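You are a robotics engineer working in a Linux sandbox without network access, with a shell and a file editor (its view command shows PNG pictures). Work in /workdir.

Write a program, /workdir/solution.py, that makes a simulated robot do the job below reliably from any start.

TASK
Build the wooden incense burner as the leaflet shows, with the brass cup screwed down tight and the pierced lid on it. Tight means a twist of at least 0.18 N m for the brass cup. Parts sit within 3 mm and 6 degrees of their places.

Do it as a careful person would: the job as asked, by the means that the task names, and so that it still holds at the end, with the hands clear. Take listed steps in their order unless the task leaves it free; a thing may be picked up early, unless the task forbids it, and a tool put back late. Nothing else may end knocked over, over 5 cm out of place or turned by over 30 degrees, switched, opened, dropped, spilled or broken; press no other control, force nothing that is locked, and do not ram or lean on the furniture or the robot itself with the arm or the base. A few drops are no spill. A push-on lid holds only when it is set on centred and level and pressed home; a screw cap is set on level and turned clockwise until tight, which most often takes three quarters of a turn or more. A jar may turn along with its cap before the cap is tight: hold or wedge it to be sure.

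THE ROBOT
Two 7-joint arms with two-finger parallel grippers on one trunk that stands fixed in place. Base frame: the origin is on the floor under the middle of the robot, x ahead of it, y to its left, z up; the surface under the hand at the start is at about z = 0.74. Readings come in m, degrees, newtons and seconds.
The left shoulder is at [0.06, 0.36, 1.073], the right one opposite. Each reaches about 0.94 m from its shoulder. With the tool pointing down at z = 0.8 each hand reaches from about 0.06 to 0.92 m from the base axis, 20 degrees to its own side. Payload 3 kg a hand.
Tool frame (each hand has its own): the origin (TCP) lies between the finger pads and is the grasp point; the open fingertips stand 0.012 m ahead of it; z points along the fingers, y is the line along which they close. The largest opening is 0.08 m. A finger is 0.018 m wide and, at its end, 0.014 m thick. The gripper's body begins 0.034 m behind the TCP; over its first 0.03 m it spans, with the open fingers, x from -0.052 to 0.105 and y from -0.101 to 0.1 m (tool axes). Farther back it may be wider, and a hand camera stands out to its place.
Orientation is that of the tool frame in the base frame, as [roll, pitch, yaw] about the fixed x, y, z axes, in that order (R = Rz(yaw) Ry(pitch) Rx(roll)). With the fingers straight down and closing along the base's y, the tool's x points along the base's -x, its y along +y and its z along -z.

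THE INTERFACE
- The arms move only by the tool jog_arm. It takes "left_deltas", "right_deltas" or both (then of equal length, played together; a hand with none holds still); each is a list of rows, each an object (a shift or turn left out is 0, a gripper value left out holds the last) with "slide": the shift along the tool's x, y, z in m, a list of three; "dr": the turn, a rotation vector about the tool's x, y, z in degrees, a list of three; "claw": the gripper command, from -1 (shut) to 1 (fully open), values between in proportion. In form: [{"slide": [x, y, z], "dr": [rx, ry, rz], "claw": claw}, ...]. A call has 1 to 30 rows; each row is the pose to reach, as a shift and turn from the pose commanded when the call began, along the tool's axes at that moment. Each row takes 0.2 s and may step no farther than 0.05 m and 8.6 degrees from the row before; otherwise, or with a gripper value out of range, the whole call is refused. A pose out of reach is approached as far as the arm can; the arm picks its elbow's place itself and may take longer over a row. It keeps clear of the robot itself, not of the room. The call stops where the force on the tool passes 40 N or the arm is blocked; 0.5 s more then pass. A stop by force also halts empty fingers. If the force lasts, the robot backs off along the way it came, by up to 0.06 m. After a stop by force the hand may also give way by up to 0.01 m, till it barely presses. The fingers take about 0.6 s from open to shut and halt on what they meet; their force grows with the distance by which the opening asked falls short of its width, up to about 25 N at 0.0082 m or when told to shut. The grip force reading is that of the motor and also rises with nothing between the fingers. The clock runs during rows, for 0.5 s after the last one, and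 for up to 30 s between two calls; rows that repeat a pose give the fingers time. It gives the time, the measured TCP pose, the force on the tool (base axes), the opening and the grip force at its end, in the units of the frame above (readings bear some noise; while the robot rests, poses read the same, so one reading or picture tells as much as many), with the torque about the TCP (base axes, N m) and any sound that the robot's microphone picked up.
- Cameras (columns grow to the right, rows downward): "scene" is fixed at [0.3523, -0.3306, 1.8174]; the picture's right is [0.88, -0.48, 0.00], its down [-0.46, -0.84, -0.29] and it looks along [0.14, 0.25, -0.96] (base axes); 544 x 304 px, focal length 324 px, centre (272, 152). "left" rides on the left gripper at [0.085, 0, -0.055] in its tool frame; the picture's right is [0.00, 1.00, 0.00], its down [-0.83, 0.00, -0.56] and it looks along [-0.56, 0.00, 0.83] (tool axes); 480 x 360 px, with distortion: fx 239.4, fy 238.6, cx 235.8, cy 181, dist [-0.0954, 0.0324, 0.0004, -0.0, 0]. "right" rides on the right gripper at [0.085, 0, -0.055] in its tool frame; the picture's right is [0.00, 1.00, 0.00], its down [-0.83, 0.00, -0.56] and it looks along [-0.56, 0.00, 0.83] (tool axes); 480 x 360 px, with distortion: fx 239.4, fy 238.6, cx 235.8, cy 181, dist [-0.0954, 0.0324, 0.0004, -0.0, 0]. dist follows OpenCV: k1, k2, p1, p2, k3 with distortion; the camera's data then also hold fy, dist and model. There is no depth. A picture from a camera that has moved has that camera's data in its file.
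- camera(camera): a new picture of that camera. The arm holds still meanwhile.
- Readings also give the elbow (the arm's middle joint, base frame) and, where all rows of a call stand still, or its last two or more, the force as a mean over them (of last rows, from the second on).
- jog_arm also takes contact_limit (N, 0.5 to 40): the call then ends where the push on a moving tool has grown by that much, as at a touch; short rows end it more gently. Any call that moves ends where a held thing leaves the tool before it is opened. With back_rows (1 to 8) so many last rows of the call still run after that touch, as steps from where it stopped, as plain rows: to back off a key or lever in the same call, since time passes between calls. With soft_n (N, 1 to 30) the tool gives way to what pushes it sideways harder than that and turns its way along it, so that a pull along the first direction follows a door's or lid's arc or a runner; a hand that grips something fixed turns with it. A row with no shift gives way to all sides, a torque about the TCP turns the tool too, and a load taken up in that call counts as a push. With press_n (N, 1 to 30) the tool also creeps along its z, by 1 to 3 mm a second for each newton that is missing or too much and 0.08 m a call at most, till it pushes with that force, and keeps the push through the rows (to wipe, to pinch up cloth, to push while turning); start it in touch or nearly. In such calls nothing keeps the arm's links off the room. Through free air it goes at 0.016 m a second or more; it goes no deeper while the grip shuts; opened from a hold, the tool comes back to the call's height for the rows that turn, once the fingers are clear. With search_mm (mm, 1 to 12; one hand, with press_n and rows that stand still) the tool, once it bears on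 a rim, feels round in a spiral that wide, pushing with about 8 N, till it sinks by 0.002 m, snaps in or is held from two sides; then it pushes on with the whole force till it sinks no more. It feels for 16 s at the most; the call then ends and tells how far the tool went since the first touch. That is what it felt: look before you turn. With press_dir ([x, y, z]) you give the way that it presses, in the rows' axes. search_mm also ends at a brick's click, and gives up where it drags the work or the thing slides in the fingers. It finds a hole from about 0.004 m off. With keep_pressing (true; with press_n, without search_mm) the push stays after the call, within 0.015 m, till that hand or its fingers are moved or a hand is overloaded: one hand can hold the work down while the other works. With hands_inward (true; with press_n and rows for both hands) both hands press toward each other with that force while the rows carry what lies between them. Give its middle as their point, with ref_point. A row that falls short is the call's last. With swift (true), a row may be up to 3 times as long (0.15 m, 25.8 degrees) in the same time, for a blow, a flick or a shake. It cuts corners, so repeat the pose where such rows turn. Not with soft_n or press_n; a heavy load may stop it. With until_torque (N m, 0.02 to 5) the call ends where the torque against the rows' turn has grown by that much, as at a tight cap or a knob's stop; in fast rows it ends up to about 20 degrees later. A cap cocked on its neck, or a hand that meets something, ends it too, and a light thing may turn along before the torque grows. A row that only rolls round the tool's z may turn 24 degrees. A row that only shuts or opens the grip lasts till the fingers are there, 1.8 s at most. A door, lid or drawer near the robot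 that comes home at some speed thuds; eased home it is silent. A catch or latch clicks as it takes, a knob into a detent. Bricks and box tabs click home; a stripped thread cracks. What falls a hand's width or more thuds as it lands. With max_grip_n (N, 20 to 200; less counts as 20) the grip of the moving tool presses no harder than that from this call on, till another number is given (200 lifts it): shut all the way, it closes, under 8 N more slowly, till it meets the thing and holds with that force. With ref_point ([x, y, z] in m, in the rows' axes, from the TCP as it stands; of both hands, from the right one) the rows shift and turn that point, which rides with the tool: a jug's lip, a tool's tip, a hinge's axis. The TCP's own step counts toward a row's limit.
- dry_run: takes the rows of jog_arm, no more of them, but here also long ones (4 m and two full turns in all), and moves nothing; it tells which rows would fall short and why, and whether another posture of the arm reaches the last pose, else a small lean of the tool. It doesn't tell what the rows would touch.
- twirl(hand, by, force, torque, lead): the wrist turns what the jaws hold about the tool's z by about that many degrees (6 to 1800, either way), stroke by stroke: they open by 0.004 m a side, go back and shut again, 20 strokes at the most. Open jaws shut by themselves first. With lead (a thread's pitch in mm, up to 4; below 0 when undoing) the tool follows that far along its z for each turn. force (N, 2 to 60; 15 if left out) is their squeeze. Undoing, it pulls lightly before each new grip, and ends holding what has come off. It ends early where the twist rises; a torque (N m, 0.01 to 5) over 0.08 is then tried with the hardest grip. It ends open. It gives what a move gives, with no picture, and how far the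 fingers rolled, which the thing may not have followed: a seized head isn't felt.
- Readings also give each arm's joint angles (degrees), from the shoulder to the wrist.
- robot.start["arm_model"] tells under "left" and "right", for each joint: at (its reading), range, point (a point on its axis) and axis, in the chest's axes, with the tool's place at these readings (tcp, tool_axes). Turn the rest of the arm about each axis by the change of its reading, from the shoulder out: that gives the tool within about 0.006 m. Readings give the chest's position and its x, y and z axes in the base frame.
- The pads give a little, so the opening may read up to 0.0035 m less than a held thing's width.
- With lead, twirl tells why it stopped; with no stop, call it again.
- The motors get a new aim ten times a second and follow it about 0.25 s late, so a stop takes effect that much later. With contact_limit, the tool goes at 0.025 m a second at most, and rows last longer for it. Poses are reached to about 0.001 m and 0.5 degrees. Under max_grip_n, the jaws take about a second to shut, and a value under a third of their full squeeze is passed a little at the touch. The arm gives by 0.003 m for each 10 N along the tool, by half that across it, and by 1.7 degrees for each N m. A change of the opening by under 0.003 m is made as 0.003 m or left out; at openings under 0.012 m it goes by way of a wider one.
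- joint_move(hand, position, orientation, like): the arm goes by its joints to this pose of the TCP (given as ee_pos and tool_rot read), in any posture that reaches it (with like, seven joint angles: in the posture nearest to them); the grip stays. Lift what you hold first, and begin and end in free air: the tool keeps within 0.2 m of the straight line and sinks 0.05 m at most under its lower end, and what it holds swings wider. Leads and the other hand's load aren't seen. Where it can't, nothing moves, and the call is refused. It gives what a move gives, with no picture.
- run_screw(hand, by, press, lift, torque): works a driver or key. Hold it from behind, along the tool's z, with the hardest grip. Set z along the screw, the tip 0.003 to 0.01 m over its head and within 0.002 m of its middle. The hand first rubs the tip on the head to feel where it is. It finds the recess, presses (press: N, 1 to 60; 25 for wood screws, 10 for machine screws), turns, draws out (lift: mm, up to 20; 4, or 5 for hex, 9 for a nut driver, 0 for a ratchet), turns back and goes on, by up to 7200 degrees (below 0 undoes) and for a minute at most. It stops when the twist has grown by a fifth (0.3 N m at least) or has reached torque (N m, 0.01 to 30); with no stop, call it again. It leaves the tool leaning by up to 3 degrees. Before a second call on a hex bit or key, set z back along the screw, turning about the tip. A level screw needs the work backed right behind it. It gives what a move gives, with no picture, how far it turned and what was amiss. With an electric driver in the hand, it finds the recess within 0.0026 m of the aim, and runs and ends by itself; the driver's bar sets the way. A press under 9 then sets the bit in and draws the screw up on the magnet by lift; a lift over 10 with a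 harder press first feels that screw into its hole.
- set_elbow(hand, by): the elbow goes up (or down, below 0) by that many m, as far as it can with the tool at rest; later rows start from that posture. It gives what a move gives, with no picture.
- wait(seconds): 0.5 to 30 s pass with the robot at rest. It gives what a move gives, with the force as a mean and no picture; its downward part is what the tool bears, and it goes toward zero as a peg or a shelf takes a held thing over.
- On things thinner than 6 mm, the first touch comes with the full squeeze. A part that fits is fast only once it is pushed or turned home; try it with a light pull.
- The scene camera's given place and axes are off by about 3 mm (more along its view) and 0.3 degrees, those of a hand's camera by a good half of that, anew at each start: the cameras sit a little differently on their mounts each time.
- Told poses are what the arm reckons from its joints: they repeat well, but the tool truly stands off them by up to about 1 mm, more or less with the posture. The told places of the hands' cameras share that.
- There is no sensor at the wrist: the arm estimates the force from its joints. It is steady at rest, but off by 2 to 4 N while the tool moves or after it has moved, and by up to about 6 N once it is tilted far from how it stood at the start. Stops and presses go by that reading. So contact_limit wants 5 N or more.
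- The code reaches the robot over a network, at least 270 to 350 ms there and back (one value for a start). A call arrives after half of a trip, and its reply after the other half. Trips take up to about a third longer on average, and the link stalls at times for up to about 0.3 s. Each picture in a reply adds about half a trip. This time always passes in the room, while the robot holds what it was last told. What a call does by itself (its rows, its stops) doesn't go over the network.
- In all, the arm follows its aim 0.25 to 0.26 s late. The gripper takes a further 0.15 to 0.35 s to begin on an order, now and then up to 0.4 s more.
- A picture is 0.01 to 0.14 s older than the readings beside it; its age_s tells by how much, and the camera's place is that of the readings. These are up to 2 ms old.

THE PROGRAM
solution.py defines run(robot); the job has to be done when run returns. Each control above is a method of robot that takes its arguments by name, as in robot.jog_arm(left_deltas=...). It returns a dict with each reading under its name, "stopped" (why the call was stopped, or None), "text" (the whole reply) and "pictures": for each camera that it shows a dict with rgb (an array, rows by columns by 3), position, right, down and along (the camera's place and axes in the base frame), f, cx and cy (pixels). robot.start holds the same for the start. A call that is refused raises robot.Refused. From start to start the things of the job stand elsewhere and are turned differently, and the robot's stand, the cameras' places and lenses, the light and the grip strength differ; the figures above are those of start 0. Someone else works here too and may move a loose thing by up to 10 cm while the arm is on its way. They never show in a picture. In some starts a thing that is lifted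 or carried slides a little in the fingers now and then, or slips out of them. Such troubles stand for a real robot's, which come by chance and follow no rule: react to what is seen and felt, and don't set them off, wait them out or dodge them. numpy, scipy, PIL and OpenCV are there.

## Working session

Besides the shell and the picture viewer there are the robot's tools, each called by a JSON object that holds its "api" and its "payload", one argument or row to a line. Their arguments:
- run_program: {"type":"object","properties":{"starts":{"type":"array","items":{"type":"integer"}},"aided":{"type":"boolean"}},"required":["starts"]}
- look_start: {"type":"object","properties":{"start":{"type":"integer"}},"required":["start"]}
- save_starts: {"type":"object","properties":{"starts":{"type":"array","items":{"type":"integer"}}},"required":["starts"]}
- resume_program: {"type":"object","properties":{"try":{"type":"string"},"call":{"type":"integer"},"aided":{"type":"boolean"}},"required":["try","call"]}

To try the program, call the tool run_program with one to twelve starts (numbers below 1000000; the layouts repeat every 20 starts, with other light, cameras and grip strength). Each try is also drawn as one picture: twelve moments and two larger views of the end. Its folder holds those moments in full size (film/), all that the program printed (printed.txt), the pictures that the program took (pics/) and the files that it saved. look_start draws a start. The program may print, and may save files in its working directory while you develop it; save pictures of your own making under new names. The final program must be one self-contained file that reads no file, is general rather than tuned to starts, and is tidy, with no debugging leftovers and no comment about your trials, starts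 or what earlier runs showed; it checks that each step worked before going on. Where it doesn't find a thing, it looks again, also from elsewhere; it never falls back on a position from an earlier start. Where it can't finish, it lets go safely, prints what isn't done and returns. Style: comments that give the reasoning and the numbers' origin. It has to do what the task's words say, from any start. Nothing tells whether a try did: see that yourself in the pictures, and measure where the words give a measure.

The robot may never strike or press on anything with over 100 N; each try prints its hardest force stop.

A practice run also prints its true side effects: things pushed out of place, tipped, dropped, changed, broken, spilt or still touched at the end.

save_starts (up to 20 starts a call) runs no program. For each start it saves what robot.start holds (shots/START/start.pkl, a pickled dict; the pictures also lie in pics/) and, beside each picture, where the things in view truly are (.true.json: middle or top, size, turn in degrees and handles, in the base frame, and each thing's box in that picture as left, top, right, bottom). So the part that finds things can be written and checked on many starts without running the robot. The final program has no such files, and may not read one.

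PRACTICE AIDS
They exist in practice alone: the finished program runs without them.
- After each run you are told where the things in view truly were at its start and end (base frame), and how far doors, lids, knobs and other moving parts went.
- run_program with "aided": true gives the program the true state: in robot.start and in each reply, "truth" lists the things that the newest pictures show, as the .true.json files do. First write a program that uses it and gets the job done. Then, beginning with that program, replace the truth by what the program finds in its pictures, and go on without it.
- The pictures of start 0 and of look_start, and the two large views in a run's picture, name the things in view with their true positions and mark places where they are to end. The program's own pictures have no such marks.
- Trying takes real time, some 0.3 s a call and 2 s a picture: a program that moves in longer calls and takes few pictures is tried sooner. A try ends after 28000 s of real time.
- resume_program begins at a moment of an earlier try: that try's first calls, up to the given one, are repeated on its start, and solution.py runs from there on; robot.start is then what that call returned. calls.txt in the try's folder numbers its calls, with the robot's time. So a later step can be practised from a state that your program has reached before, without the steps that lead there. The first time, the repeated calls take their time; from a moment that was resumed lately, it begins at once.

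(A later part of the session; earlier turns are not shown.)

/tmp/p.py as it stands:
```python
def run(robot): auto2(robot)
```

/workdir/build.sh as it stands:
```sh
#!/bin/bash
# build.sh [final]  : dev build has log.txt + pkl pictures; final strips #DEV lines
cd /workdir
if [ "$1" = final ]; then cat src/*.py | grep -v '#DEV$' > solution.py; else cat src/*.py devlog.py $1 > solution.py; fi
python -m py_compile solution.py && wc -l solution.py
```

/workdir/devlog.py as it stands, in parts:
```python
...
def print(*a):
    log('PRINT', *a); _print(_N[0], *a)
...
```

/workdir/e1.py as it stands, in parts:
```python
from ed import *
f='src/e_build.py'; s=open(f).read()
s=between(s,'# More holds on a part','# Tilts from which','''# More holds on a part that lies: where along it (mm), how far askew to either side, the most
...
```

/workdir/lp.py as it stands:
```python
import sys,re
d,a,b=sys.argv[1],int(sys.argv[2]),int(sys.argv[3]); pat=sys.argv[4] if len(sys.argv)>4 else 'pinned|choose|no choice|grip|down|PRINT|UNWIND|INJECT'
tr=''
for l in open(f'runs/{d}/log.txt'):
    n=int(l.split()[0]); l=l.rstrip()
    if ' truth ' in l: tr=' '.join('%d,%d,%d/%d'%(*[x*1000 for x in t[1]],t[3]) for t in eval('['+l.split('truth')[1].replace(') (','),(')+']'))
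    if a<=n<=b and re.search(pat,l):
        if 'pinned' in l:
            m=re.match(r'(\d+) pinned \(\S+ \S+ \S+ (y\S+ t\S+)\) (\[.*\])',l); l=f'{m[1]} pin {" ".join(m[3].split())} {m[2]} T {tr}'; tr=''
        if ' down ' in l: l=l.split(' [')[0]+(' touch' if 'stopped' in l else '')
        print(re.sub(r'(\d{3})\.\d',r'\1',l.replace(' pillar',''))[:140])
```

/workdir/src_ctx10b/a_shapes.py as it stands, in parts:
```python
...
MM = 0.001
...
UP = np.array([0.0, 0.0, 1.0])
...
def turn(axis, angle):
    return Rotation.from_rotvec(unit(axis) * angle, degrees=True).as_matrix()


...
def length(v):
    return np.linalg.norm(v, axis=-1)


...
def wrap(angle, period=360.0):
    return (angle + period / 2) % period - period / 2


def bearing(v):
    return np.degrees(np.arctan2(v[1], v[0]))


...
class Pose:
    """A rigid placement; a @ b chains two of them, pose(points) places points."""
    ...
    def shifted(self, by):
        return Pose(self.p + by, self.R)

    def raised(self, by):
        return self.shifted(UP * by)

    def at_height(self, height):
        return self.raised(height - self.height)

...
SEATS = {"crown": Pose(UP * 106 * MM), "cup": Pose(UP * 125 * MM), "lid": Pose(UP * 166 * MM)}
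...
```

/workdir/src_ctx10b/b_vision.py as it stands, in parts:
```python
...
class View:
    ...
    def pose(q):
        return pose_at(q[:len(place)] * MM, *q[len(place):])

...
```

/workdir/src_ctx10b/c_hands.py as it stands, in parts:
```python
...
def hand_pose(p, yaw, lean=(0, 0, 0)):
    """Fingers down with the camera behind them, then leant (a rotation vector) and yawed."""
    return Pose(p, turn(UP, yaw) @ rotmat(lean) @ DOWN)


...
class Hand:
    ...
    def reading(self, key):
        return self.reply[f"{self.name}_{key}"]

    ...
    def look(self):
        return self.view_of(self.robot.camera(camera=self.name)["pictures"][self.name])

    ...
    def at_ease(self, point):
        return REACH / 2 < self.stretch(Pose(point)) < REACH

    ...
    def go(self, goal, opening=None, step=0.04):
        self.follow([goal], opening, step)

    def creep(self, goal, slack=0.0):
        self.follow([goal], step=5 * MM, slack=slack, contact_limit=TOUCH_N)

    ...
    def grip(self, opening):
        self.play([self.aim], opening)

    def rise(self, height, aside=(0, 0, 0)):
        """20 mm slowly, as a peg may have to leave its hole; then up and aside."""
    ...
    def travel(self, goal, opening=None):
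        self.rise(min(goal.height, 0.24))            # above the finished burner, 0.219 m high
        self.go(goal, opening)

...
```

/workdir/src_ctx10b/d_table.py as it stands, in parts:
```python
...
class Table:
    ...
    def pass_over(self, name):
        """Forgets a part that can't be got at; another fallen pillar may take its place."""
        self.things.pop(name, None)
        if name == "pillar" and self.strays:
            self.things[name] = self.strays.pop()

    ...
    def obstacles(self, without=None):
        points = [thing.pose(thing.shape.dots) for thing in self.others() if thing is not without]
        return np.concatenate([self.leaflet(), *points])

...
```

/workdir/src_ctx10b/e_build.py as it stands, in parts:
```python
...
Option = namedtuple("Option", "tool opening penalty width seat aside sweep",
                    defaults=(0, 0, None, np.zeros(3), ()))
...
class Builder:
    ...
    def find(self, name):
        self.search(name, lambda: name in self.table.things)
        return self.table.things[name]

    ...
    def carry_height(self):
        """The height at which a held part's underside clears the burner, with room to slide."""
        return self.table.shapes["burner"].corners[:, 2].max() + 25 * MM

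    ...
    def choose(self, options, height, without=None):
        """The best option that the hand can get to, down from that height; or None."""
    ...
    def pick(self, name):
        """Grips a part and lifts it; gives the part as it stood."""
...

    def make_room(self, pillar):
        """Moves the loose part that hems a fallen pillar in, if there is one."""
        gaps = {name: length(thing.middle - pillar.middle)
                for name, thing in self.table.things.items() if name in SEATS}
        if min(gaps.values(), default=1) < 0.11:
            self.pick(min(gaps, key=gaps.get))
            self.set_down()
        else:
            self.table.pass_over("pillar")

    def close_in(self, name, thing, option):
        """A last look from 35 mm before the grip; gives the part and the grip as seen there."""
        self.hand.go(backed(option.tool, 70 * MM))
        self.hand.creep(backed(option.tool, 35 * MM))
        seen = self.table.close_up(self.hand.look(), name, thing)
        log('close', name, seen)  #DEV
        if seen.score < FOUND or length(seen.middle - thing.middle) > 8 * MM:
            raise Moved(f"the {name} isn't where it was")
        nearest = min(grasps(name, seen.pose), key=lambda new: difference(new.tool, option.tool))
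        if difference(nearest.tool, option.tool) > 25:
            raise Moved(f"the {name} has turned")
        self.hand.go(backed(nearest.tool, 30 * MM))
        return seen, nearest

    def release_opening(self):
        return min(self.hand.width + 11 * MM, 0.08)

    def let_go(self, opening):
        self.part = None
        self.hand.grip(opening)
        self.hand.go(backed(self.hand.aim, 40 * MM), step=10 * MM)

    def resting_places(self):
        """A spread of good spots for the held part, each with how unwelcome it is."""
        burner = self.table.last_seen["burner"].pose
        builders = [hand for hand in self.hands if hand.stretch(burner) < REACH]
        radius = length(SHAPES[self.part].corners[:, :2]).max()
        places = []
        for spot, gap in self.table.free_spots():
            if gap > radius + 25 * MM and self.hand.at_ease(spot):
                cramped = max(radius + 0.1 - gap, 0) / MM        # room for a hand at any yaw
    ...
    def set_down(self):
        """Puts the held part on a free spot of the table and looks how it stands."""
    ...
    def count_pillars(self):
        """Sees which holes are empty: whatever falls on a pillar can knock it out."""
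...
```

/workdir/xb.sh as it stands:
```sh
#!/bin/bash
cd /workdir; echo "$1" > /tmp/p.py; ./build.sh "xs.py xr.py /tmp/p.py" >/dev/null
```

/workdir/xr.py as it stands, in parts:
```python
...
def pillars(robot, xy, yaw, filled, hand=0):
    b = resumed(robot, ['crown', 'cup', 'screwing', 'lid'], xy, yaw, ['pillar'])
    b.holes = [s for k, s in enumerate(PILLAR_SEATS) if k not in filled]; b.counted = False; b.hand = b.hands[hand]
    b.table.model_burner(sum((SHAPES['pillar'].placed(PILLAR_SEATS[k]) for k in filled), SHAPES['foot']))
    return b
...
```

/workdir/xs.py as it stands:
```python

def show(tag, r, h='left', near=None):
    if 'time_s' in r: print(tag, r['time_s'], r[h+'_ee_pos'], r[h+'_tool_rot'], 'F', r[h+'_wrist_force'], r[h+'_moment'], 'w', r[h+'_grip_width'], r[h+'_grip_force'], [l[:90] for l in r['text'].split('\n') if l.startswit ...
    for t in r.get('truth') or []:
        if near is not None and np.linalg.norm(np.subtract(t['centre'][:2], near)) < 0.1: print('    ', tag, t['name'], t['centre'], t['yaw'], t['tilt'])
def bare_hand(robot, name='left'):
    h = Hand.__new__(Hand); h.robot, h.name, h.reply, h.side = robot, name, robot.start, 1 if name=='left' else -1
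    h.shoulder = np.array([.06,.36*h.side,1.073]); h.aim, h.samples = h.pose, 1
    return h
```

View /workdir/runs/082_start504/film.png

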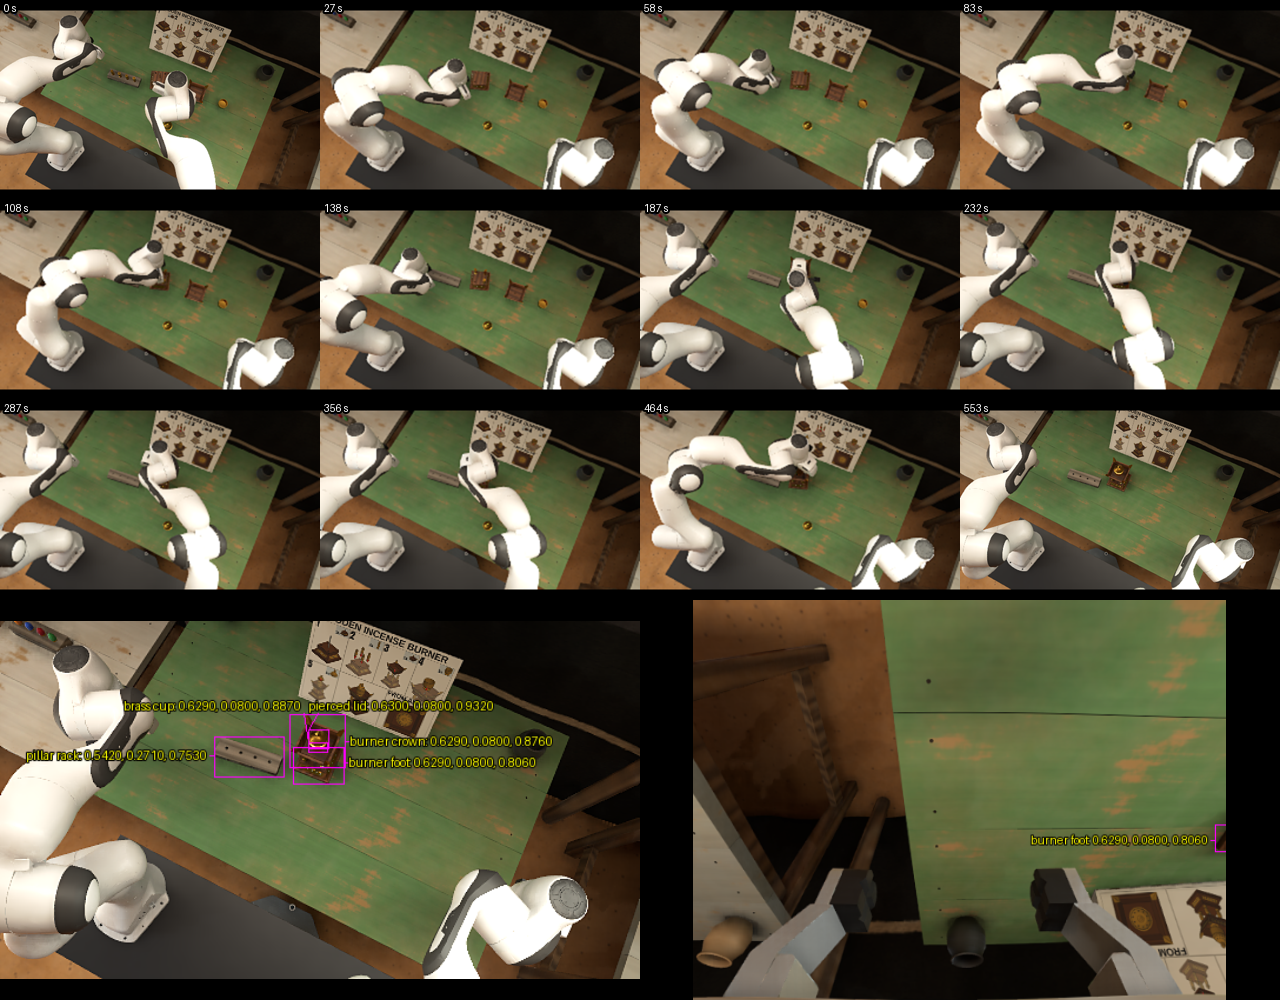

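{"api": "run_program", "payload": {
  "starts": [512,513,514,515,516,517,518,519]
}}

```text
start 512: the program ran to its end; ended at 629 s after 397 calls; force stops 0; side effects: none; picture: runs/083_start512/film.png
truly, at the start (base frame, m): burner foot middle [0.531, 0.079, 0.806], turned 76.0 degrees; brass pillar middle [0.629, 0.347, 0.791], turned -64.0 degrees; brass pillar middle [0.649, 0.306, 0.791], turned -64.0 degrees; brass pillar middle [0.669, 0.264, 0.791], turned -64.0 degrees; brass pillar middle [0.69, 0.223, 0.791], turned -64.0 degrees; burner crown middle [0.53, -0.191, 0.77], turned 127.0 degrees; pierced lid middle [0.659, -0.163, 0.766], turned 169.0 degrees; brass cup middle [0.565, -0.042, 0.766], turned -89.0 degrees; pillar rack middle [0.659, 0.285, 0.753], turned -64.0 degrees; leaflet middle [0.86, 0.151, 0.873], turned -87.0 degrees
truly, at the end (base frame, m): burner foot middle [0.539, 0.077, 0.806], turned 66.0 degrees; brass pillar middle [0.503, 0.063, 0.821], turned 172.0 degrees; burner crown middle [0.54, 0.077, 0.876], turned 156.0 degrees; pierced lid middle [0.54, 0.077, 0.932], turned 133.0 degrees; brass cup middle [0.539, 0.077, 0.887], turned 156.0 degrees; pillar rack middle [0.659, 0.285, 0.753], turned -64.0 degrees
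Setback: the part slipped out of the fingers.
The incense burner is built.

start 513: the program ran to its end; ended at 542 s after 360 calls; force stops 0; side effects: none; picture: runs/083_start513/film.png
truly, at the start (base frame, m): burner foot middle [0.626, -0.01, 0.806], turned 71.0 degrees; brass pillar middle [0.431, 0.301, 0.791], turned -93.0 degrees; brass pillar middle [0.429, 0.255, 0.791], turned -93.0 degrees; brass pillar middle [0.427, 0.209, 0.791], turned -93.0 degrees; brass pillar middle [0.424, 0.163, 0.791], turned -93.0 degrees; burner crown middle [0.352, -0.086, 0.77], turned 108.0 degrees; pierced lid middle [0.504, -0.255, 0.766], turned -55.0 degrees; brass cup middle [0.285, -0.298, 0.766], turned -46.0 degrees; pillar rack middle [0.428, 0.232, 0.753], turned -93.0 degrees; leaflet middle [0.824, -0.039, 0.873], turned -91.0 degrees; clay pot middle [0.91, 0.52, 0.786], turned -90.0 degrees
truly, at the end (base frame, m): burner foot middle [0.626, -0.007, 0.806], turned 68.0 degrees; brass pillar middle [0.611, 0.029, 0.821], turned -97.0 degrees; brass pillar middle [0.589, -0.022, 0.821], turned -53.0 degrees; brass pillar middle [0.641, -0.044, 0.821], turned -97.0 degrees; brass pillar middle [0.662, 0.008, 0.821], turned -80.0 degrees; burner crown middle [0.626, -0.007, 0.876], turned -22.0 degrees; pierced lid middle [0.625, -0.007, 0.932], turned -96.0 degrees; brass cup middle [0.626, -0.007, 0.887], turned 1.0 degrees; pillar rack middle [0.428, 0.232, 0.753], turned -93.0 degrees
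The incense burner is built.

start 514: the program ran to its end; ended at 590 s after 371 calls; force stops 0; side effects: none; picture: runs/083_start514/film.png
truly, at the start (base frame, m): burner foot middle [0.618, 0.014, 0.806], turned -13.0 degrees; brass pillar middle [0.633, 0.323, 0.791], turned -103.0 degrees; brass pillar middle [0.622, 0.279, 0.791], turned -103.0 degrees; brass pillar middle [0.611, 0.234, 0.791], turned -103.0 degrees; brass pillar middle [0.601, 0.189, 0.791], turned -103.0 degrees; burner crown middle [0.63, -0.197, 0.77], turned -117.0 degrees; pierced lid middle [0.622, -0.329, 0.766], turned 6.0 degrees; brass cup middle [0.611, -0.415, 0.766], turned 11.0 degrees; pillar rack middle [0.617, 0.256, 0.753], turned -103.0 degrees; leaflet middle [0.902, -0.094, 0.873], turned -96.0 degrees
truly, at the end (base frame, m): burner foot middle [0.619, 0.017, 0.806], turned -18.0 degrees; brass pillar middle [0.6, 0.052, 0.821], turned -92.0 degrees; brass pillar middle [0.584, -0.001, 0.821], turned -50.0 degrees; brass pillar middle [0.654, 0.035, 0.821], turned -140.0 degrees; brass pillar middle [0.637, -0.017, 0.821], turned -140.0 degrees; burner crown middle [0.619, 0.018, 0.876], turned -107.0 degrees; pierced lid middle [0.618, 0.018, 0.932], turned -4.0 degrees; brass cup middle [0.619, 0.017, 0.887], turned 8.0 degrees; pillar rack middle [0.617, 0.256, 0.753], turned -103.0 degrees
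Setback: the part slipped out of the fingers.
The incense burner is built.

start 515: the program ran to its end; ended at 850 s after 506 calls; force stops 0; side effects: none; picture: runs/083_start515/film.png
truly, at the start (base frame, m): burner foot middle [0.662, -0.049, 0.806], turned 155.0 degrees; brass pillar middle [0.439, 0.163, 0.791], turned -65.0 degrees; brass pillar middle [0.458, 0.121, 0.791], turned -65.0 degrees; brass pillar middle [0.477, 0.08, 0.791], turned -65.0 degrees; brass pillar middle [0.496, 0.038, 0.791], turned -65.0 degrees; burner crown middle [0.649, -0.247, 0.77], turned -103.0 degrees; pierced lid middle [0.522, -0.407, 0.766], turned -146.0 degrees; brass cup middle [0.672, -0.413, 0.766], turned -67.0 degrees; pillar rack middle [0.467, 0.101, 0.753], turned -65.0 degrees
truly, at the end (base frame, m): burner foot middle [0.661, -0.049, 0.806], turned 151.0 degrees; brass pillar middle [0.623, -0.06, 0.821], turned -86.0 degrees; brass pillar middle [0.672, -0.087, 0.821], turned -87.0 degrees; brass pillar middle [0.65, -0.011, 0.821], turned -42.0 degrees; brass pillar middle [0.7, -0.038, 0.821], turned 30.0 degrees; burner crown middle [0.661, -0.049, 0.876], turned -119.0 degrees; pierced lid middle [0.662, -0.049, 0.932], turned -179.0 degrees; brass cup middle [0.661, -0.049, 0.887], turned -61.0 degrees
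Setback: the part slipped out of the fingers.
Setback: the part slipped out of the fingers.
Setback: the pillar isn't where it seemed to be.
Setback: the part slipped out of the fingers.
The incense burner is built.

start 516: the program ran to its end; ended at 579 s after 353 calls; force stops 0; side effects: none; picture: runs/083_start516/film.png
truly, at the start (base frame, m): burner foot middle [0.505, 0.09, 0.806], turned -174.0 degrees; brass pillar middle [0.576, 0.355, 0.791], turned -72.0 degrees; brass pillar middle [0.59, 0.311, 0.791], turned -72.0 degrees; brass pillar middle [0.604, 0.267, 0.791], turned -72.0 degrees; brass pillar middle [0.619, 0.223, 0.791], turned -72.0 degrees; burner crown middle [0.39, -0.187, 0.77], turned 70.0 degrees; pierced lid middle [0.543, -0.246, 0.766], turned -97.0 degrees; brass cup middle [0.675, -0.244, 0.766], turned -13.0 degrees; pillar rack middle [0.597, 0.289, 0.753], turned -72.0 degrees; leaflet middle [0.84, 0.084, 0.873], turned -88.0 degrees
truly, at the end (base frame, m): burner foot middle [0.509, 0.096, 0.806], turned 180.0 degrees; brass pillar middle [0.482, 0.124, 0.821], turned -78.0 degrees; brass pillar middle [0.481, 0.068, 0.821], turned -33.0 degrees; brass pillar middle [0.537, 0.123, 0.821], turned -122.0 degrees; brass pillar middle [0.537, 0.068, 0.821], turned -123.0 degrees; burner crown middle [0.509, 0.096, 0.876], turned 180.0 degrees; pierced lid middle [0.51, 0.096, 0.932], turned -115.0 degrees; brass cup middle [0.509, 0.096, 0.887], turned -2.0 degrees; pillar rack middle [0.597, 0.289, 0.753], turned -72.0 degrees
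The incense burner is built.

start 517: the program ran to its end; ended at 561 s after 355 calls; force stops 0; side effects: none; picture: runs/083_start517/film.png
truly, at the start (base frame, m): burner foot middle [0.461, 0.072, 0.806], turned 98.0 degrees; brass pillar middle [0.477, 0.343, 0.791], turned -113.0 degrees; brass pillar middle [0.459, 0.301, 0.791], turned -113.0 degrees; brass pillar middle [0.441, 0.259, 0.791], turned -113.0 degrees; brass pillar middle [0.423, 0.216, 0.791], turned -113.0 degrees; burner crown middle [0.379, -0.212, 0.77], turned 172.0 degrees; pierced lid middle [0.516, -0.377, 0.766], turned 14.0 degrees; brass cup middle [0.532, -0.173, 0.766], turned -162.0 degrees; pillar rack middle [0.45, 0.28, 0.753], turned -113.0 degrees; leaflet middle [0.708, 0.073, 0.873], turned -94.0 degrees
truly, at the end (base frame, m): burner foot middle [0.465, 0.074, 0.806], turned 91.0 degrees; brass pillar middle [0.437, 0.102, 0.821], turned 169.0 degrees; brass pillar middle [0.438, 0.046, 0.821], turned 123.0 degrees; brass pillar middle [0.493, 0.103, 0.821], turned -76.0 degrees; brass pillar middle [0.493, 0.047, 0.821], turned -122.0 degrees; burner crown middle [0.465, 0.074, 0.876], turned -89.0 degrees; pierced lid middle [0.465, 0.074, 0.932], turned 4.0 degrees; brass cup middle [0.465, 0.074, 0.887], turned -158.0 degrees; pillar rack middle [0.45, 0.28, 0.753], turned -113.0 degrees
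Setback: the crown isn't where it was.
The incense burner is built.

start 518: the program ran to its end; ended at 515 s after 329 calls; force stops 0; side effects: none; picture: runs/083_start518/film.png
truly, at the start (base frame, m): burner foot middle [0.406, 0.093, 0.806], turned -2.0 degrees; brass pillar middle [0.436, 0.354, 0.791], turned -78.0 degrees; brass pillar middle [0.446, 0.309, 0.791], turned -78.0 degrees; brass pillar middle [0.455, 0.264, 0.791], turned -78.0 degrees; brass pillar middle [0.465, 0.219, 0.791], turned -78.0 degrees; burner crown middle [0.341, -0.087, 0.77], turned -161.0 degrees; pierced lid middle [0.545, -0.252, 0.766], turned -105.0 degrees; brass cup middle [0.595, -0.003, 0.766], turned 48.0 degrees; pillar rack middle [0.451, 0.287, 0.753], turned -78.0 degrees; leaflet middle [0.81, 0.075, 0.873], turned -91.0 degrees
truly, at the end (base frame, m): burner foot middle [0.408, 0.095, 0.806], turned -6.0 degrees; brass pillar middle [0.383, 0.125, 0.821], turned -38.0 degrees; brass pillar middle [0.377, 0.07, 0.821], turned -174.0 degrees; brass pillar middle [0.433, 0.064, 0.821], turned -130.0 degrees; burner crown middle [0.408, 0.094, 0.876], turned -96.0 degrees; pierced lid middle [0.408, 0.094, 0.932], turned -136.0 degrees; brass cup middle [0.408, 0.095, 0.887], turned 42.0 degrees; pillar rack middle [0.451, 0.287, 0.753], turned -78.0 degrees
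The incense burner is built.

start 519: the program ran to its end; ended at 1596 s after 717 calls; force stops 0; side effects: none; picture: runs/083_start519/film.png
truly, at the start (base frame, m): burner foot middle [0.616, -0.179, 0.806], turned -78.0 degrees; brass pillar middle [0.54, 0.184, 0.791], turned -68.0 degrees; brass pillar middle [0.558, 0.142, 0.791], turned -68.0 degrees; brass pillar middle [0.575, 0.099, 0.791], turned -68.0 degrees; brass pillar middle [0.592, 0.057, 0.791], turned -68.0 degrees; burner crown middle [0.434, -0.223, 0.77], turned 46.0 degrees; pierced lid middle [0.728, -0.38, 0.766], turned 21.0 degrees; brass cup middle [0.605, -0.299, 0.766], turned 120.0 degrees; pillar rack middle [0.566, 0.121, 0.753], turned -68.0 degrees
truly, at the end (base frame, m): burner foot middle [0.616, -0.179, 0.806], turned -78.0 degrees; brass pillar middle [0.583, -0.157, 0.821], turned -71.0 degrees; brass pillar middle [0.638, -0.146, 0.821], turned -91.0 degrees; brass pillar middle [0.649, -0.201, 0.821], turned 164.0 degrees; brass pillar middle [0.707, -0.152, 0.749], turned -143.0 degrees; burner crown middle [0.434, -0.223, 0.77], turned 46.0 degrees; pierced lid middle [0.728, -0.38, 0.766], turned 21.0 degrees; brass cup middle [0.605, -0.299, 0.766], turned 120.0 degrees
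Setback: the part slipped out of the fingers.
Setback: the part slipped out of the fingers.
Setback: the part slipped out of the fingers.
Setback: neither hand had a free way to the pillar.
Setback: the pillar isn't where it seemed to be.
Setback: the part slipped out of the fingers.
Setback: neither hand had a free way to the pillar.
Setback: the part slipped out of the fingers.
Setback: the part slipped out of the fingers.
Setback: neither hand had a free way to the pillar.
Setback: the right hand didn't reach far enough.
Setback: the part slipped out of the fingers.
Setback: neither hand had a free way to the pillar.
Setback: neither hand had a free way to the pillar.
Setback: neither hand had a free way to the pillar.
Setback: neither hand had a free way to the pillar.
Setback: neither hand had a free way to the pillar.
Setback: neither hand had a free way to the pillar.
Setback: neither hand had a free way to the pillar.
Setback: neither hand had a free way to the pillar.
Setback: neither hand had a free way to the pillar.
Setback: neither hand had a free way to the pillar.
Setback: neither hand had a free way to the pillar.
Setback: neither hand had a free way to the pillar.
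Setback: neither hand had a free way to the pillar.
Setback: neither hand had a free way to the pillar.
Setback: neither hand had a free way to the pillar.
Setback: neither hand had a free way to the pillar.
Not done: pillar, crown, cup, screwing, lid.
```

```bash
cd /workdir; cat t30.py; ls runs/083_start519/pics | grep png | tr '\n' ' ' | sed 's/\.png//g; s/_right/r/g; s/_left/l/g' | cut -c1-1800; tail -3 runs/083_start519/calls.txt
```

```text
import sys,glob,cv2,numpy as np
d=sys.argv[1]; cols=int(sys.argv[2]); sc=float(sys.argv[3]); ims=[]
for n in sys.argv[4:]:
    f=glob.glob(f'runs/{d}/pics/{int(n):03d}_*.png')[0]; im=cv2.resize(cv2.imread(f),None,fx=sc,fy=sc,interpolation=cv2.INTER_AREA)
    cv2.putText(im,n,(3,14),0,.5,(0,255,255),1); ims.append(im)
while len(ims)%cols: ims.append(ims[0]*0)
cv2.imwrite('v/a.png',np.vstack([np.hstack(ims[i:i+cols]) for i in range(0,len(ims),cols)]))
000l 000r 000_scene 003r 007r 011r 021r 025r 028r 030r 033r 037r 040r 051r 055r 057r 060r 062r 066r 070r 079r 082r 085r 087r 091r 095r 097r 100r 106r 122r 126r 128r 131r 136r 145r 151r 155r 157r 159r 162r 169r 184r 187r 189r 192r 197r 205r 208r 210r 212r 215r 218r 221r 223r 226r 230l 232l 235l 237l 239l 244r 248r 258r 262r 264r 266r 268r 273l 275l 277l 279l 287r 300r 303r 305r 308r 313r 326r 329r 331r 333r 339r 347r 350r 352r 354r 357r 362r 372r 375r 378r 380r 382r 386l 388l 390l 393l 401r 423r 426r 428r 430r 433r 438r 446r 449r 451r 453r 455r 460l 465l 467l 469l 477r 489r 492r 494r 496r 502r 514r 520r 522r 524r 529r 536r 539r 541r 543r 546r 549r 552r 554r 558l 560l 562l 565r 567r 569r 574l 576l 578l 580l 583r 585r 587r 591l 593l 595l 599r 601r 603r 607l 609l 611l 614r 616r 618r 623l 625l 627l 629l 632r 634r 636r 640l 642l 644l 646l 650r 652r 654r 658l 660l 662l 665r 667r 669r 673l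 676l 678l 681r 683r 685r 689l 691l 693l 696r 698r 700r 705l 707l 709l 712r 714r 716r 720l 722l 724l 727r 729r 731r 736l 738l 740l 743r 745r 747r 751l 753l 755l 758r 760r 762r 767l 769l 771l 774r 776r 778r 782l 
715 1590.9 s jog_arm
716 1595.2 s jog_arm
717 1595.6 s camera
```

View /workdir/runs/083_start519/film.png

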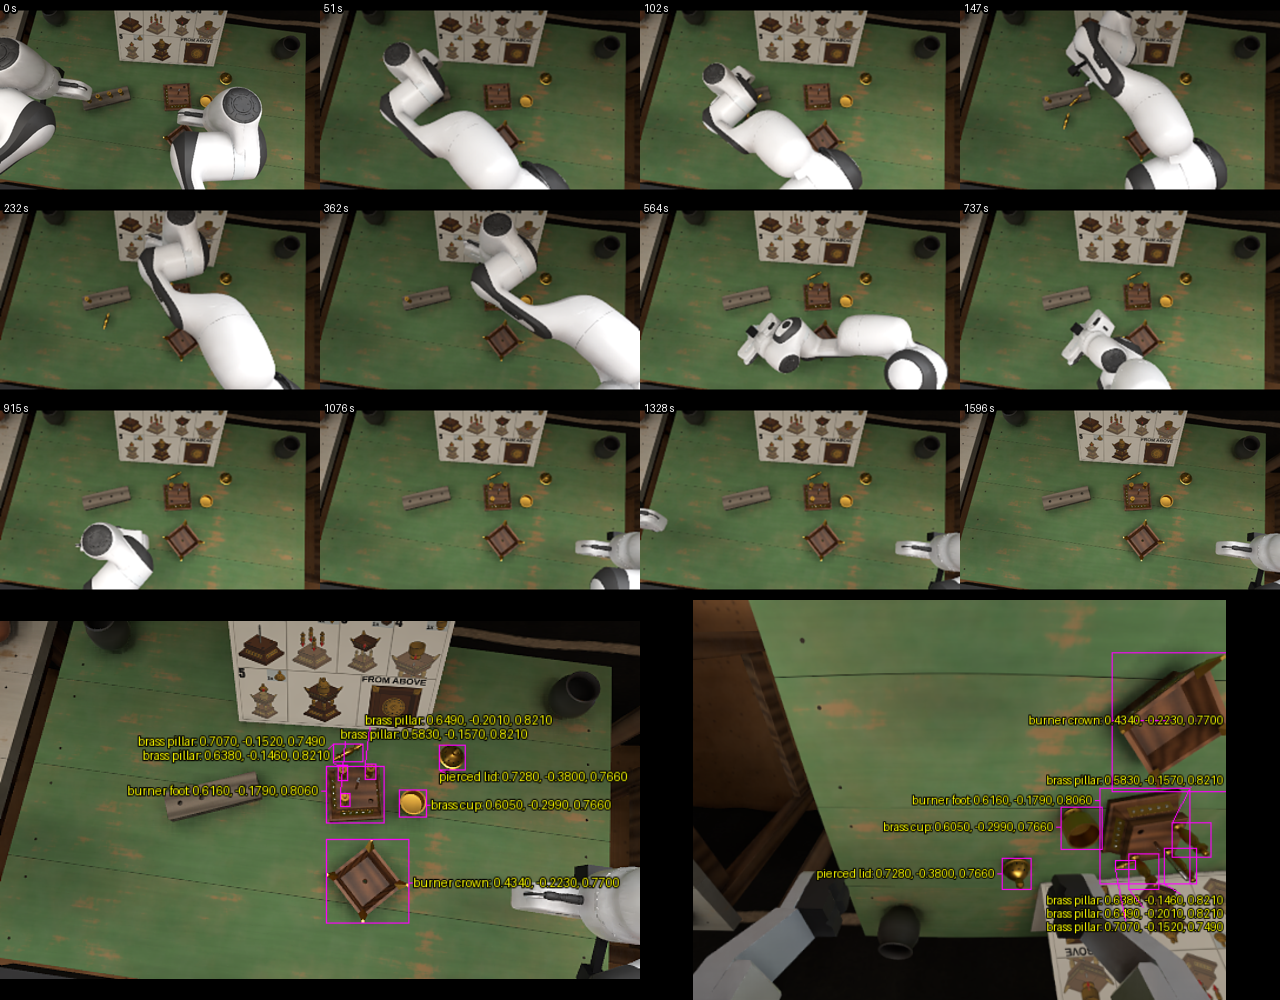

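```bash
cd /workdir && cat > /tmp/e.py <<'E'
from ed import sub
E_,D_='e_build.py','d_table.py'
s=open('src/'+E_).read()
a=s.index('    def make_room(self'); b=s.index('    def close_in(')
s=s[:a]+'''    def make_room(self, pillar):
        """Moves the loose part or the foot that hems a fallen pillar in, if there is one."""
        gaps = {name: length(thing.middle - pillar.middle)
                for name, thing in self.table.things.items() if name in SEATS}
        # Not on top of it, and no farther off than half the palm and half the foot.
        beside_foot = 0.05 < length((self.find("burner").middle - pillar.middle)[:2]) < 0.17
        if min(gaps.values(), default=1) < 0.11:
            self.pick(min(gaps, key=gaps.get))
            self.set_down()
        elif not (beside_foot and self.shift_foot(pillar)):
            self.table.pass_over("pillar")

    def ways_to_shift(self, foot, pillar):
        """Grips on the foot's rod, between the pillars, with a free way off from the fallen one."""
        tree, dots = KDTree(self.table.obstacles(foot)[:, :2]), foot.pose(foot.shape.dots)
        for angle in range(-75, 90, 15):
            way = 0.11 * turn(UP, bearing(foot.middle - pillar.middle) + angle)[:, 0]
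            gaps = [tree.query((dots + k / 5 * way)[:, :2])[0].min() / MM for k in range(1, 6)]
            if min(gaps) > 10 and self.hand.at_ease(foot.middle + way):
                for yaw in range(0, 360, 90):
                    yield Option(foot.pose @ hand_pose(UP * 115 * MM, yaw), 25 * MM,
                                 abs(angle) / 3 - min(gaps[-1], 60), aside=way)

    def shift_foot(self, pillar):
        """Carries the foot, just off the table, away from a pillar; tells whether it could."""
        self.count_pillars()
        hand, foot, height = self.hand, self.find("burner"), self.carry_height()
        option = self.choose(self.ways_to_shift(foot, pillar), height, foot)
        if not option:
            return False
        start, goal = option.tool, option.tool.shifted(option.aside)
        self.counted = False                         # the recount also sees where the foot ends up
        hand.travel(start.at_height(height), option.opening)
        hand.creep(start)
        hand.grip(0)
        hand.go(start.raised(5 * MM), step=2 * MM)   # the arm gives by 2 mm under its weight
        log('lifted', hand.width, hand.reading('wrist_force'))  #DEV
        hand.creep(goal.raised(5 * MM))
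        hand.go(goal, step=2 * MM)
        foot.pose = foot.pose.shifted(option.aside)
        self.let_go(option.opening)
        return True

'''+s[b:]
open('src/'+E_,'w').write(s)
E
PYTHONPATH=. python /tmp/e.py; awk '$2>1060 && $2<1085' runs/083_start519/calls.txt | tr '\n' ';'; sed -n '245,250p' runs/077_start19/calls.txt | tr '\n' ';'; grep -l "free way to the pillar" runs/0[5-8]*/printed.txt; ./xb.sh "def run(robot): print(pillars(robot, *(((.616,-.179), -78) if robot.start['time_s'] > 1000 else ((.644,-.191), -63)), [], 1).build())"
```

```text
509 1060.3 s jog_arm;510 1060.7 s camera;511 1064.6 s jog_arm;512 1065.0 s camera;513 1071.7 s jog_arm;514 1075.6 s jog_arm;515 1078.9 s jog_arm;516 1079.3 s camera;517 1082.8 s jog_arm;518 1083.2 s camera;245 440.5 s camera;246 445.2 s jog_arm;247 445.6 s camera;248 449.7 s jog_arm;249 450.0 s camera;250 456.8 s jog_arm;runs/062_start5/printed.txt
runs/062_start6/printed.txt
runs/066_start1/printed.txt
runs/077_start19/printed.txt
runs/083_start519/printed.txt
```

{"api": "resume_program", "payload": {
  "try": "083_start519",
  "call": 512,
  "aided": true
}}

```text
start 519: the program ran to its end; ended at 2723 s after 744 calls; force stops 1, the hardest at 40 N; side effects: none; picture: runs/084_start519/film.png
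truly, at the start (base frame, m): burner foot middle [0.616, -0.179, 0.806], turned -78.0 degrees; brass pillar middle [0.54, 0.184, 0.791], turned -68.0 degrees; brass pillar middle [0.558, 0.142, 0.791], turned -68.0 degrees; brass pillar middle [0.575, 0.099, 0.791], turned -68.0 degrees; brass pillar middle [0.592, 0.057, 0.791], turned -68.0 degrees; burner crown middle [0.434, -0.223, 0.77], turned 46.0 degrees; pierced lid middle [0.728, -0.38, 0.766], turned 21.0 degrees; brass cup middle [0.605, -0.299, 0.766], turned 120.0 degrees; pillar rack middle [0.566, 0.121, 0.753], turned -68.0 degrees
truly, at the end (base frame, m): burner foot middle [0.479, -0.172, 0.806], turned -48.0 degrees; brass pillar middle [0.477, -0.212, 0.821], turned -74.0 degrees; brass pillar middle [0.729, -0.21, 0.749], turned -97.0 degrees; brass pillar middle [0.481, -0.133, 0.821], turned 13.0 degrees; brass pillar middle [0.519, -0.175, 0.821], turned -115.0 degrees; burner crown middle [0.431, -0.374, 0.77], turned 0.0 degrees; pierced lid middle [0.728, -0.38, 0.766], turned 21.0 degrees; brass cup middle [0.605, -0.299, 0.766], turned 120.0 degrees
29 Setback: neither hand had a free way to the pillar.
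52 Setback: the burner is nowhere to be seen.
73 Setback: the burner is nowhere to be seen.
130 Setback: neither hand had a free way to the pillar.
197 Setback: the pillar isn't where it was.
212 Setback: the pillar isn't where it was.
239 Setback: the pillar isn't where it was.
330 Setback: neither hand had a free way to the pillar.
388 Setback: neither hand had a free way to the pillar.
421 Setback: the part slipped out of the fingers.
503 Setback: the pillar isn't where it was.
520 Setback: the pillar isn't where it was.
537 Setback: the pillar isn't where it was.
556 Setback: the pillar isn't where it was.
571 Setback: the pillar isn't where it was.
586 Setback: the pillar isn't where it was.
601 Setback: the pillar isn't where it was.
618 Setback: the pillar isn't where it was.
635 Setback: the pillar isn't where it was.
652 Setback: the pillar isn't where it was.
669 Setback: the pillar isn't where it was.
687 Setback: the pillar isn't where it was.
702 Setback: the pillar isn't where it was.
720 Setback: the pillar isn't where it was.
735 Setback: the pillar isn't where it was.
740 ['pillar', 'crown', 'cup', 'screwing', 'lid']
```

{"api": "resume_program", "payload": {
  "try": "077_start19",
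  "call": 249,
  "aided": true
}}

```text
start 19: the program ran to its end; ended at 1310 s after 467 calls; force stops 1, the hardest at 40 N; side effects: none; picture: runs/085_start19/film.png
truly, at the start (base frame, m): burner foot middle [0.616, -0.179, 0.806], turned -78.0 degrees; brass pillar middle [0.54, 0.184, 0.791], turned -68.0 degrees; brass pillar middle [0.558, 0.142, 0.791], turned -68.0 degrees; brass pillar middle [0.575, 0.099, 0.791], turned -68.0 degrees; brass pillar middle [0.592, 0.057, 0.791], turned -68.0 degrees; burner crown middle [0.434, -0.223, 0.77], turned 46.0 degrees; pierced lid middle [0.728, -0.38, 0.766], turned 21.0 degrees; brass cup middle [0.605, -0.299, 0.766], turned 120.0 degrees; pillar rack middle [0.566, 0.121, 0.753], turned -68.0 degrees; leaflet middle [0.858, -0.105, 0.873], turned -86.0 degrees
truly, at the end (base frame, m): burner foot middle [0.55, -0.142, 0.806], turned -81.0 degrees; brass pillar middle [0.527, -0.174, 0.821], turned 44.0 degrees; brass pillar middle [0.519, -0.119, 0.821], turned -95.0 degrees; brass pillar middle [0.582, -0.165, 0.821], turned -151.0 degrees; brass pillar middle [0.574, -0.111, 0.821], turned -107.0 degrees; burner crown middle [0.55, -0.142, 0.876], turned -82.0 degrees; pierced lid middle [0.55, -0.142, 0.932], turned -15.0 degrees; brass cup middle [0.55, -0.142, 0.887], turned 43.0 degrees
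29 Setback: neither hand had a free way to the pillar.
43 Setback: neither hand had a free way to the pillar.
58 Setback: the right hand has met something.
463 []
```

```bash
cd /workdir && P='lifted|PRINT|close|grip|choose|no choice|pinned|>> jog'; python lp.py 085_start19 0 75 "$P" | cut -c1-125; echo; python lp.py 084_start519 0 245 "$P" | cut -c1-125
```

```text
15 pin [ 732 -152 747] y-127 t87.3 T 743,-182,749/90 731,-153,749/90
15 no choice right 0
17 no choice left 0
20 choose right -64.6 -35 (644 -190 854 y26.5 t0.1) 6
24 lifted 0.0055 [0.0, -2.2, -5.6]
29 PRINT Setback: neither hand had a free way to the.
41 pin [ 744 -181 747] y-125 t88.6 T 743,-182,749/90 731,-153,749/90
41 no choice right 0
43 no choice left 0
43 PRINT Setback: neither hand had a free way to the.
51 pin [ 732 -152 748. ] y-128 t88.9 T 743,-182,749/90 731,-153,749/90
52 choose right 48.9 -45 (719 -168 753 y16.3 t0.0) 8
56 close (754 -124 748 y-128 t90.0)s0.65
58 PRINT Setback: the right hand has met something.
70 pin [ 732 -152 747] y-128 t88.8 T 743,-184,748/90 731,-153,749/90
71 choose right 164 -91 (732 -152 756 y-28.4 t25.0) 4
75 close (753 -124 748 y-127 t90.0)s0.64

15 pin [ 707 -152. 749] y-233 t88.9 T 707,-152,749/90
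15 no choice right 0
17 no choice left 0
20 choose right -33.8 -52 (615 -178 855 y11.2 t0.1) 6
23   >> jog_arm heard: thud, thud stopped in row 1 (right hand): the force on the tool passed its limit at 40 N (the readings
24 lifted 0.0046 [-0.8, -0.4, -5.3]
29 PRINT Setback: neither hand had a free way to the.
52 PRINT Setback: the burner is nowhere to be seen.
73 PRINT Setback: the burner is nowhere to be seen.
97   >> jog_arm heard: thud
110 pin [ 492 -180 748] y53.1 t87.5 T 493,-180,748/90 730,-200,749/90 684,-114,749/90 697,-162,749/90
110 no choice right 0
112 no choice left 0
113 choose right -17.6 -15 (463 -258 772 y43.7 t21.5) 4
118 close crown (431 -225 740 y43.7 t0.0)s0.83
121 grip crown 0.0055 (0.1 31.6 46.9 y-0.2 t21.4)
123 choose right -15.1 -36 (430 -420 772 y-0.0 t21.4) 124
130 PRINT Setback: neither hand had a free way to the.
139 pin [ 493 -179 749] y-125 t88.7 T 494,-179,748/90 730,-200,749/90 684,-114,749/90 697,-162,749/90 431,-374,770/0
140 choose right 54.4 -12 (481 -196 756 y54.6 t25.0) 59
144 close (513 -151 749 y-125 t90.0)s0.83
147 grip 0.0159 (-48.0 -0.5 29.7 y-178 t114)
149 choose right -1.7 70 (430 -100 796 y-210 t114) 198
166 pin [ 436. -104 776] y-10.8 t0.3 T 436,-105,775/180 730,-200,749/90 684,-114,749/90 697,-162,749/90 431,-374,770/0
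167 choose right -19.8 -30 (435 -104 796 y49.2 t0.0) 54
171 close (436 -104 740 y-10.8 t0.0)s0.77
174 grip 0.0159 (0.5 -0.2 55.4 y60.1 t0.1)
176 choose right -5.4 -42 (629 -187 840 y19.4 t0.2) 6
192 pin [ 792 -231 818] y-195 t83.1 T 730,-200,749/90 684,-114,749/90 697,-162,749/90 431,-374,770/0
193 choose right 38.7 -71 (772 -225 814 y-15.8 t0.0) 16
197 close (834 -232 748 y-190 t90.0)s0.01
197 PRINT Setback: the isn't where it was.
207 pin [ 794 -233 814] y-199 t88.9 T 730,-200,749/90 684,-114,749/90 697,-162,749/90 431,-374,770/0
208 choose right 60.1 -75 (774 -226 812 y-19.5 t25.0) 16
212 close (829 -256 804 y-204 t90.0)s0.00
212 PRINT Setback: the isn't where it was.
222 pin [ 684 -134 753] y-252 t87.1 T 730,-200,749/90 684,-114,749/90 697,-162,749/90 431,-374,770/0
235 choose right 106 6 (678 -114 756 y72.6 t25.0) 17
239 close (695 -167 748 y-256 t90.0)s0.07
239 PRINT Setback: the isn't where it was.
```

```bash
cd /workdir && cat > /tmp/q.py <<'E'
def run(robot):
    b = pillars(robot, (.616,-.179), -78, [], 1); h = b.hand
    def state(tag):
        h.look(); T = _T[0]
        f = [t for t in T if 'foot' in t['name']][0]
        print(tag, f['centre'], f['yaw'], f['tilt'], [t['centre'][2] for t in T if 'brass pillar' in t['name']], h.reading('wrist_force'), h.width, [l[:60] for l in h.reply['text'].split('\n') if l.startswith(('heard','stopped'))])
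    for k, (z, ang) in enumerate([(105, 90), (105, -90), (105, 115), (105, -65), (115, 90), (115, -90)]):
        b.count_pillars(); foot = b.find('burner').pose
        tool = hand_pose(foot(UP * z * MM), wrap(foot.yaw, 90))
        h.travel(tool.at_height(.156), 14 * MM); h.creep(tool)
        way = .08 * turn(UP, wrap(foot.yaw, 90) + ang)[:, 0]
        try: h.creep(tool.shifted(way))
        except Setback as e: print(e)
        state(f'push {z} {ang} aim {(foot.p + way)[:2].round(3)}')
        h.grip(25 * MM); h.rise(.2)
    for k, off in enumerate([0, 1.5, -1.5, 1, -1, 2]):
        b.count_pillars(); foot = b.find('burner').pose
        tool = hand_pose(foot(UP * 108 * MM), wrap(foot.yaw, 90)) @ Pose([0, off * MM, 0])
        h.travel(tool.at_height(.156), 14 * MM); h.creep(tool)
        for w in (10.5, 7, 3.5): h.grip(w * MM)
        state(f'grip {off}')
        h.grip(25 * MM); h.rise(.2)
E
./xb.sh "$(cat /tmp/q.py)"
```

```text
(no output)
```

{"api": "resume_program", "payload": {
  "try": "083_start519",
  "call": 512,
  "aided": true
}}

```text
start 519: the program ran to its end; ended at 1337 s after 141 calls; force stops 0; side effects: none; picture: runs/086_start519/film.png
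truly, at the start (base frame, m): burner foot middle [0.616, -0.179, 0.806], turned -78.0 degrees; brass pillar middle [0.54, 0.184, 0.791], turned -68.0 degrees; brass pillar middle [0.558, 0.142, 0.791], turned -68.0 degrees; brass pillar middle [0.575, 0.099, 0.791], turned -68.0 degrees; brass pillar middle [0.592, 0.057, 0.791], turned -68.0 degrees; burner crown middle [0.434, -0.223, 0.77], turned 46.0 degrees; pierced lid middle [0.728, -0.38, 0.766], turned 21.0 degrees; brass cup middle [0.605, -0.299, 0.766], turned 120.0 degrees; pillar rack middle [0.566, 0.121, 0.753], turned -68.0 degrees
truly, at the end (base frame, m): burner foot middle [0.615, -0.187, 0.806], turned -86.0 degrees; brass pillar middle [0.638, 0.024, 0.749], turned 130.0 degrees; brass pillar middle [0.702, -0.166, 0.749], turned 40.0 degrees; brass pillar middle [0.749, -0.271, 0.749], turned -174.0 degrees; brass pillar middle [0.739, -0.13, 0.749], turned 34.0 degrees; burner crown middle [0.434, -0.223, 0.77], turned 46.0 degrees; pierced lid middle [0.728, -0.38, 0.766], turned 21.0 degrees; brass cup middle [0.605, -0.299, 0.766], turned 120.0 degrees; leaflet middle [0.858, -0.105, 0.873], turned -86.0 degrees; pillar rack middle [0.566, 0.121, 0.753], turned -68.0 degrees
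10 push 105 90 aim [ 0.601 -0.1  ] [0.601, -0.105, 0.806] -81.0 0 [0.821, 0.821, 0.821, 0.749] [1.2, -2.3, 0.6] 0.0145 []
21 push 105 -90 aim [ 0.614 -0.182] [0.613, -0.179, 0.806] -79.0 0 [0.821, 0.821, 0.821, 0.749] [1.4, 1.7, -0.9] 0.0138 []
32 push 105 115 aim [ 0.566 -0.113] [0.594, -0.147, 0.806] -80.0 0 [0.822, 0.821, 0.821, 0.749] [3.2, -1.4, 0.6] 0.0143 []
43 push 105 -65 aim [ 0.639 -0.212] [0.613, -0.18, 0.806] -78.0 0 [0.821, 0.821, 0.822, 0.749] [-2.3, 3.6, 1.3] 0.0145 []
56 push 115 90 aim [ 0.61  -0.109] [0.61, -0.114, 0.806] -86.0 0 [0.749, 0.749, 0.749, 0.749] [-1.1, -2.0, -0.2] 0.0138 []
67 push 115 -90 aim [ 0.615 -0.193] [0.615, -0.19, 0.806] -86.0 0 [0.749, 0.749, 0.749, 0.749] [-1.3, 1.0, -1.9] 0.014 []
80 grip 0 [0.615, -0.19, 0.806] -86.0 0 [0.749, 0.749, 0.749, 0.749] [0.8, 1.7, -1.7] 0.0087 []
91 grip 1.5 [0.615, -0.188, 0.806] -86.0 0 [0.749, 0.749, 0.749] [-0.7, 1.4, -0.4] 0.0055 []
102 grip -1.5 [0.614, -0.19, 0.806] -86.0 0 [0.749, 0.749, 0.749] [0.3, 4.1, -0.1] 0.0055 []
113 grip 1 [0.615, -0.188, 0.806] -86.0 0 [0.749, 0.749, 0.749] [0.0, -0.5, -1.1] 0.0055 []
124 grip -1 [0.615, -0.189, 0.806] -86.0 0 [0.749, 0.749, 0.749] [-0.7, -0.3, -2.5] 0.0055 []
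135 grip 2 [0.615, -0.187, 0.806] -86.0 0 [0.749, 0.749, 0.749] [-0.4, 0.5, -1.7] 0.0055 []
```

```bash
cd /workdir && python - <<'E'
s=open('/tmp/q.py').read()
s=s[:s.index('    for k, (z, ang)')]+'''    for k, off in enumerate([0, 1.5, -1.5, 1, -1, 2, -2, 0, .5, -.5, 1.5, -1.5]):
        b.count_pillars(); foot = b.find('burner').pose
        tool = hand_pose(foot(UP * 108 * MM), wrap(foot.yaw, 90)) @ Pose([0, off * MM, 0])
        h.travel(tool.at_height(.156), 16 * MM); h.creep(tool)
        ws = []
        for w in (12, 8, 4, 0): h.grip(w * MM); ws.append(h.width)
        goal = tool.shifted(.08 * turn(UP, wrap(foot.yaw, 90) + 90 + 180 * k)[:, 0])
        try:
            h.go(tool.raised(5 * MM), step=2 * MM); h.creep(goal.raised(5 * MM)); h.go(goal, step=1 * MM)
        except Setback as e: print(e)
        h.grip(16 * MM); h.rise(.2)
        state(f'grip {off} {ws}')
'''
open('/tmp/q.py','w').write(s)
E
./xb.sh "$(cat /tmp/q.py)"
```

```text
(no output)
```

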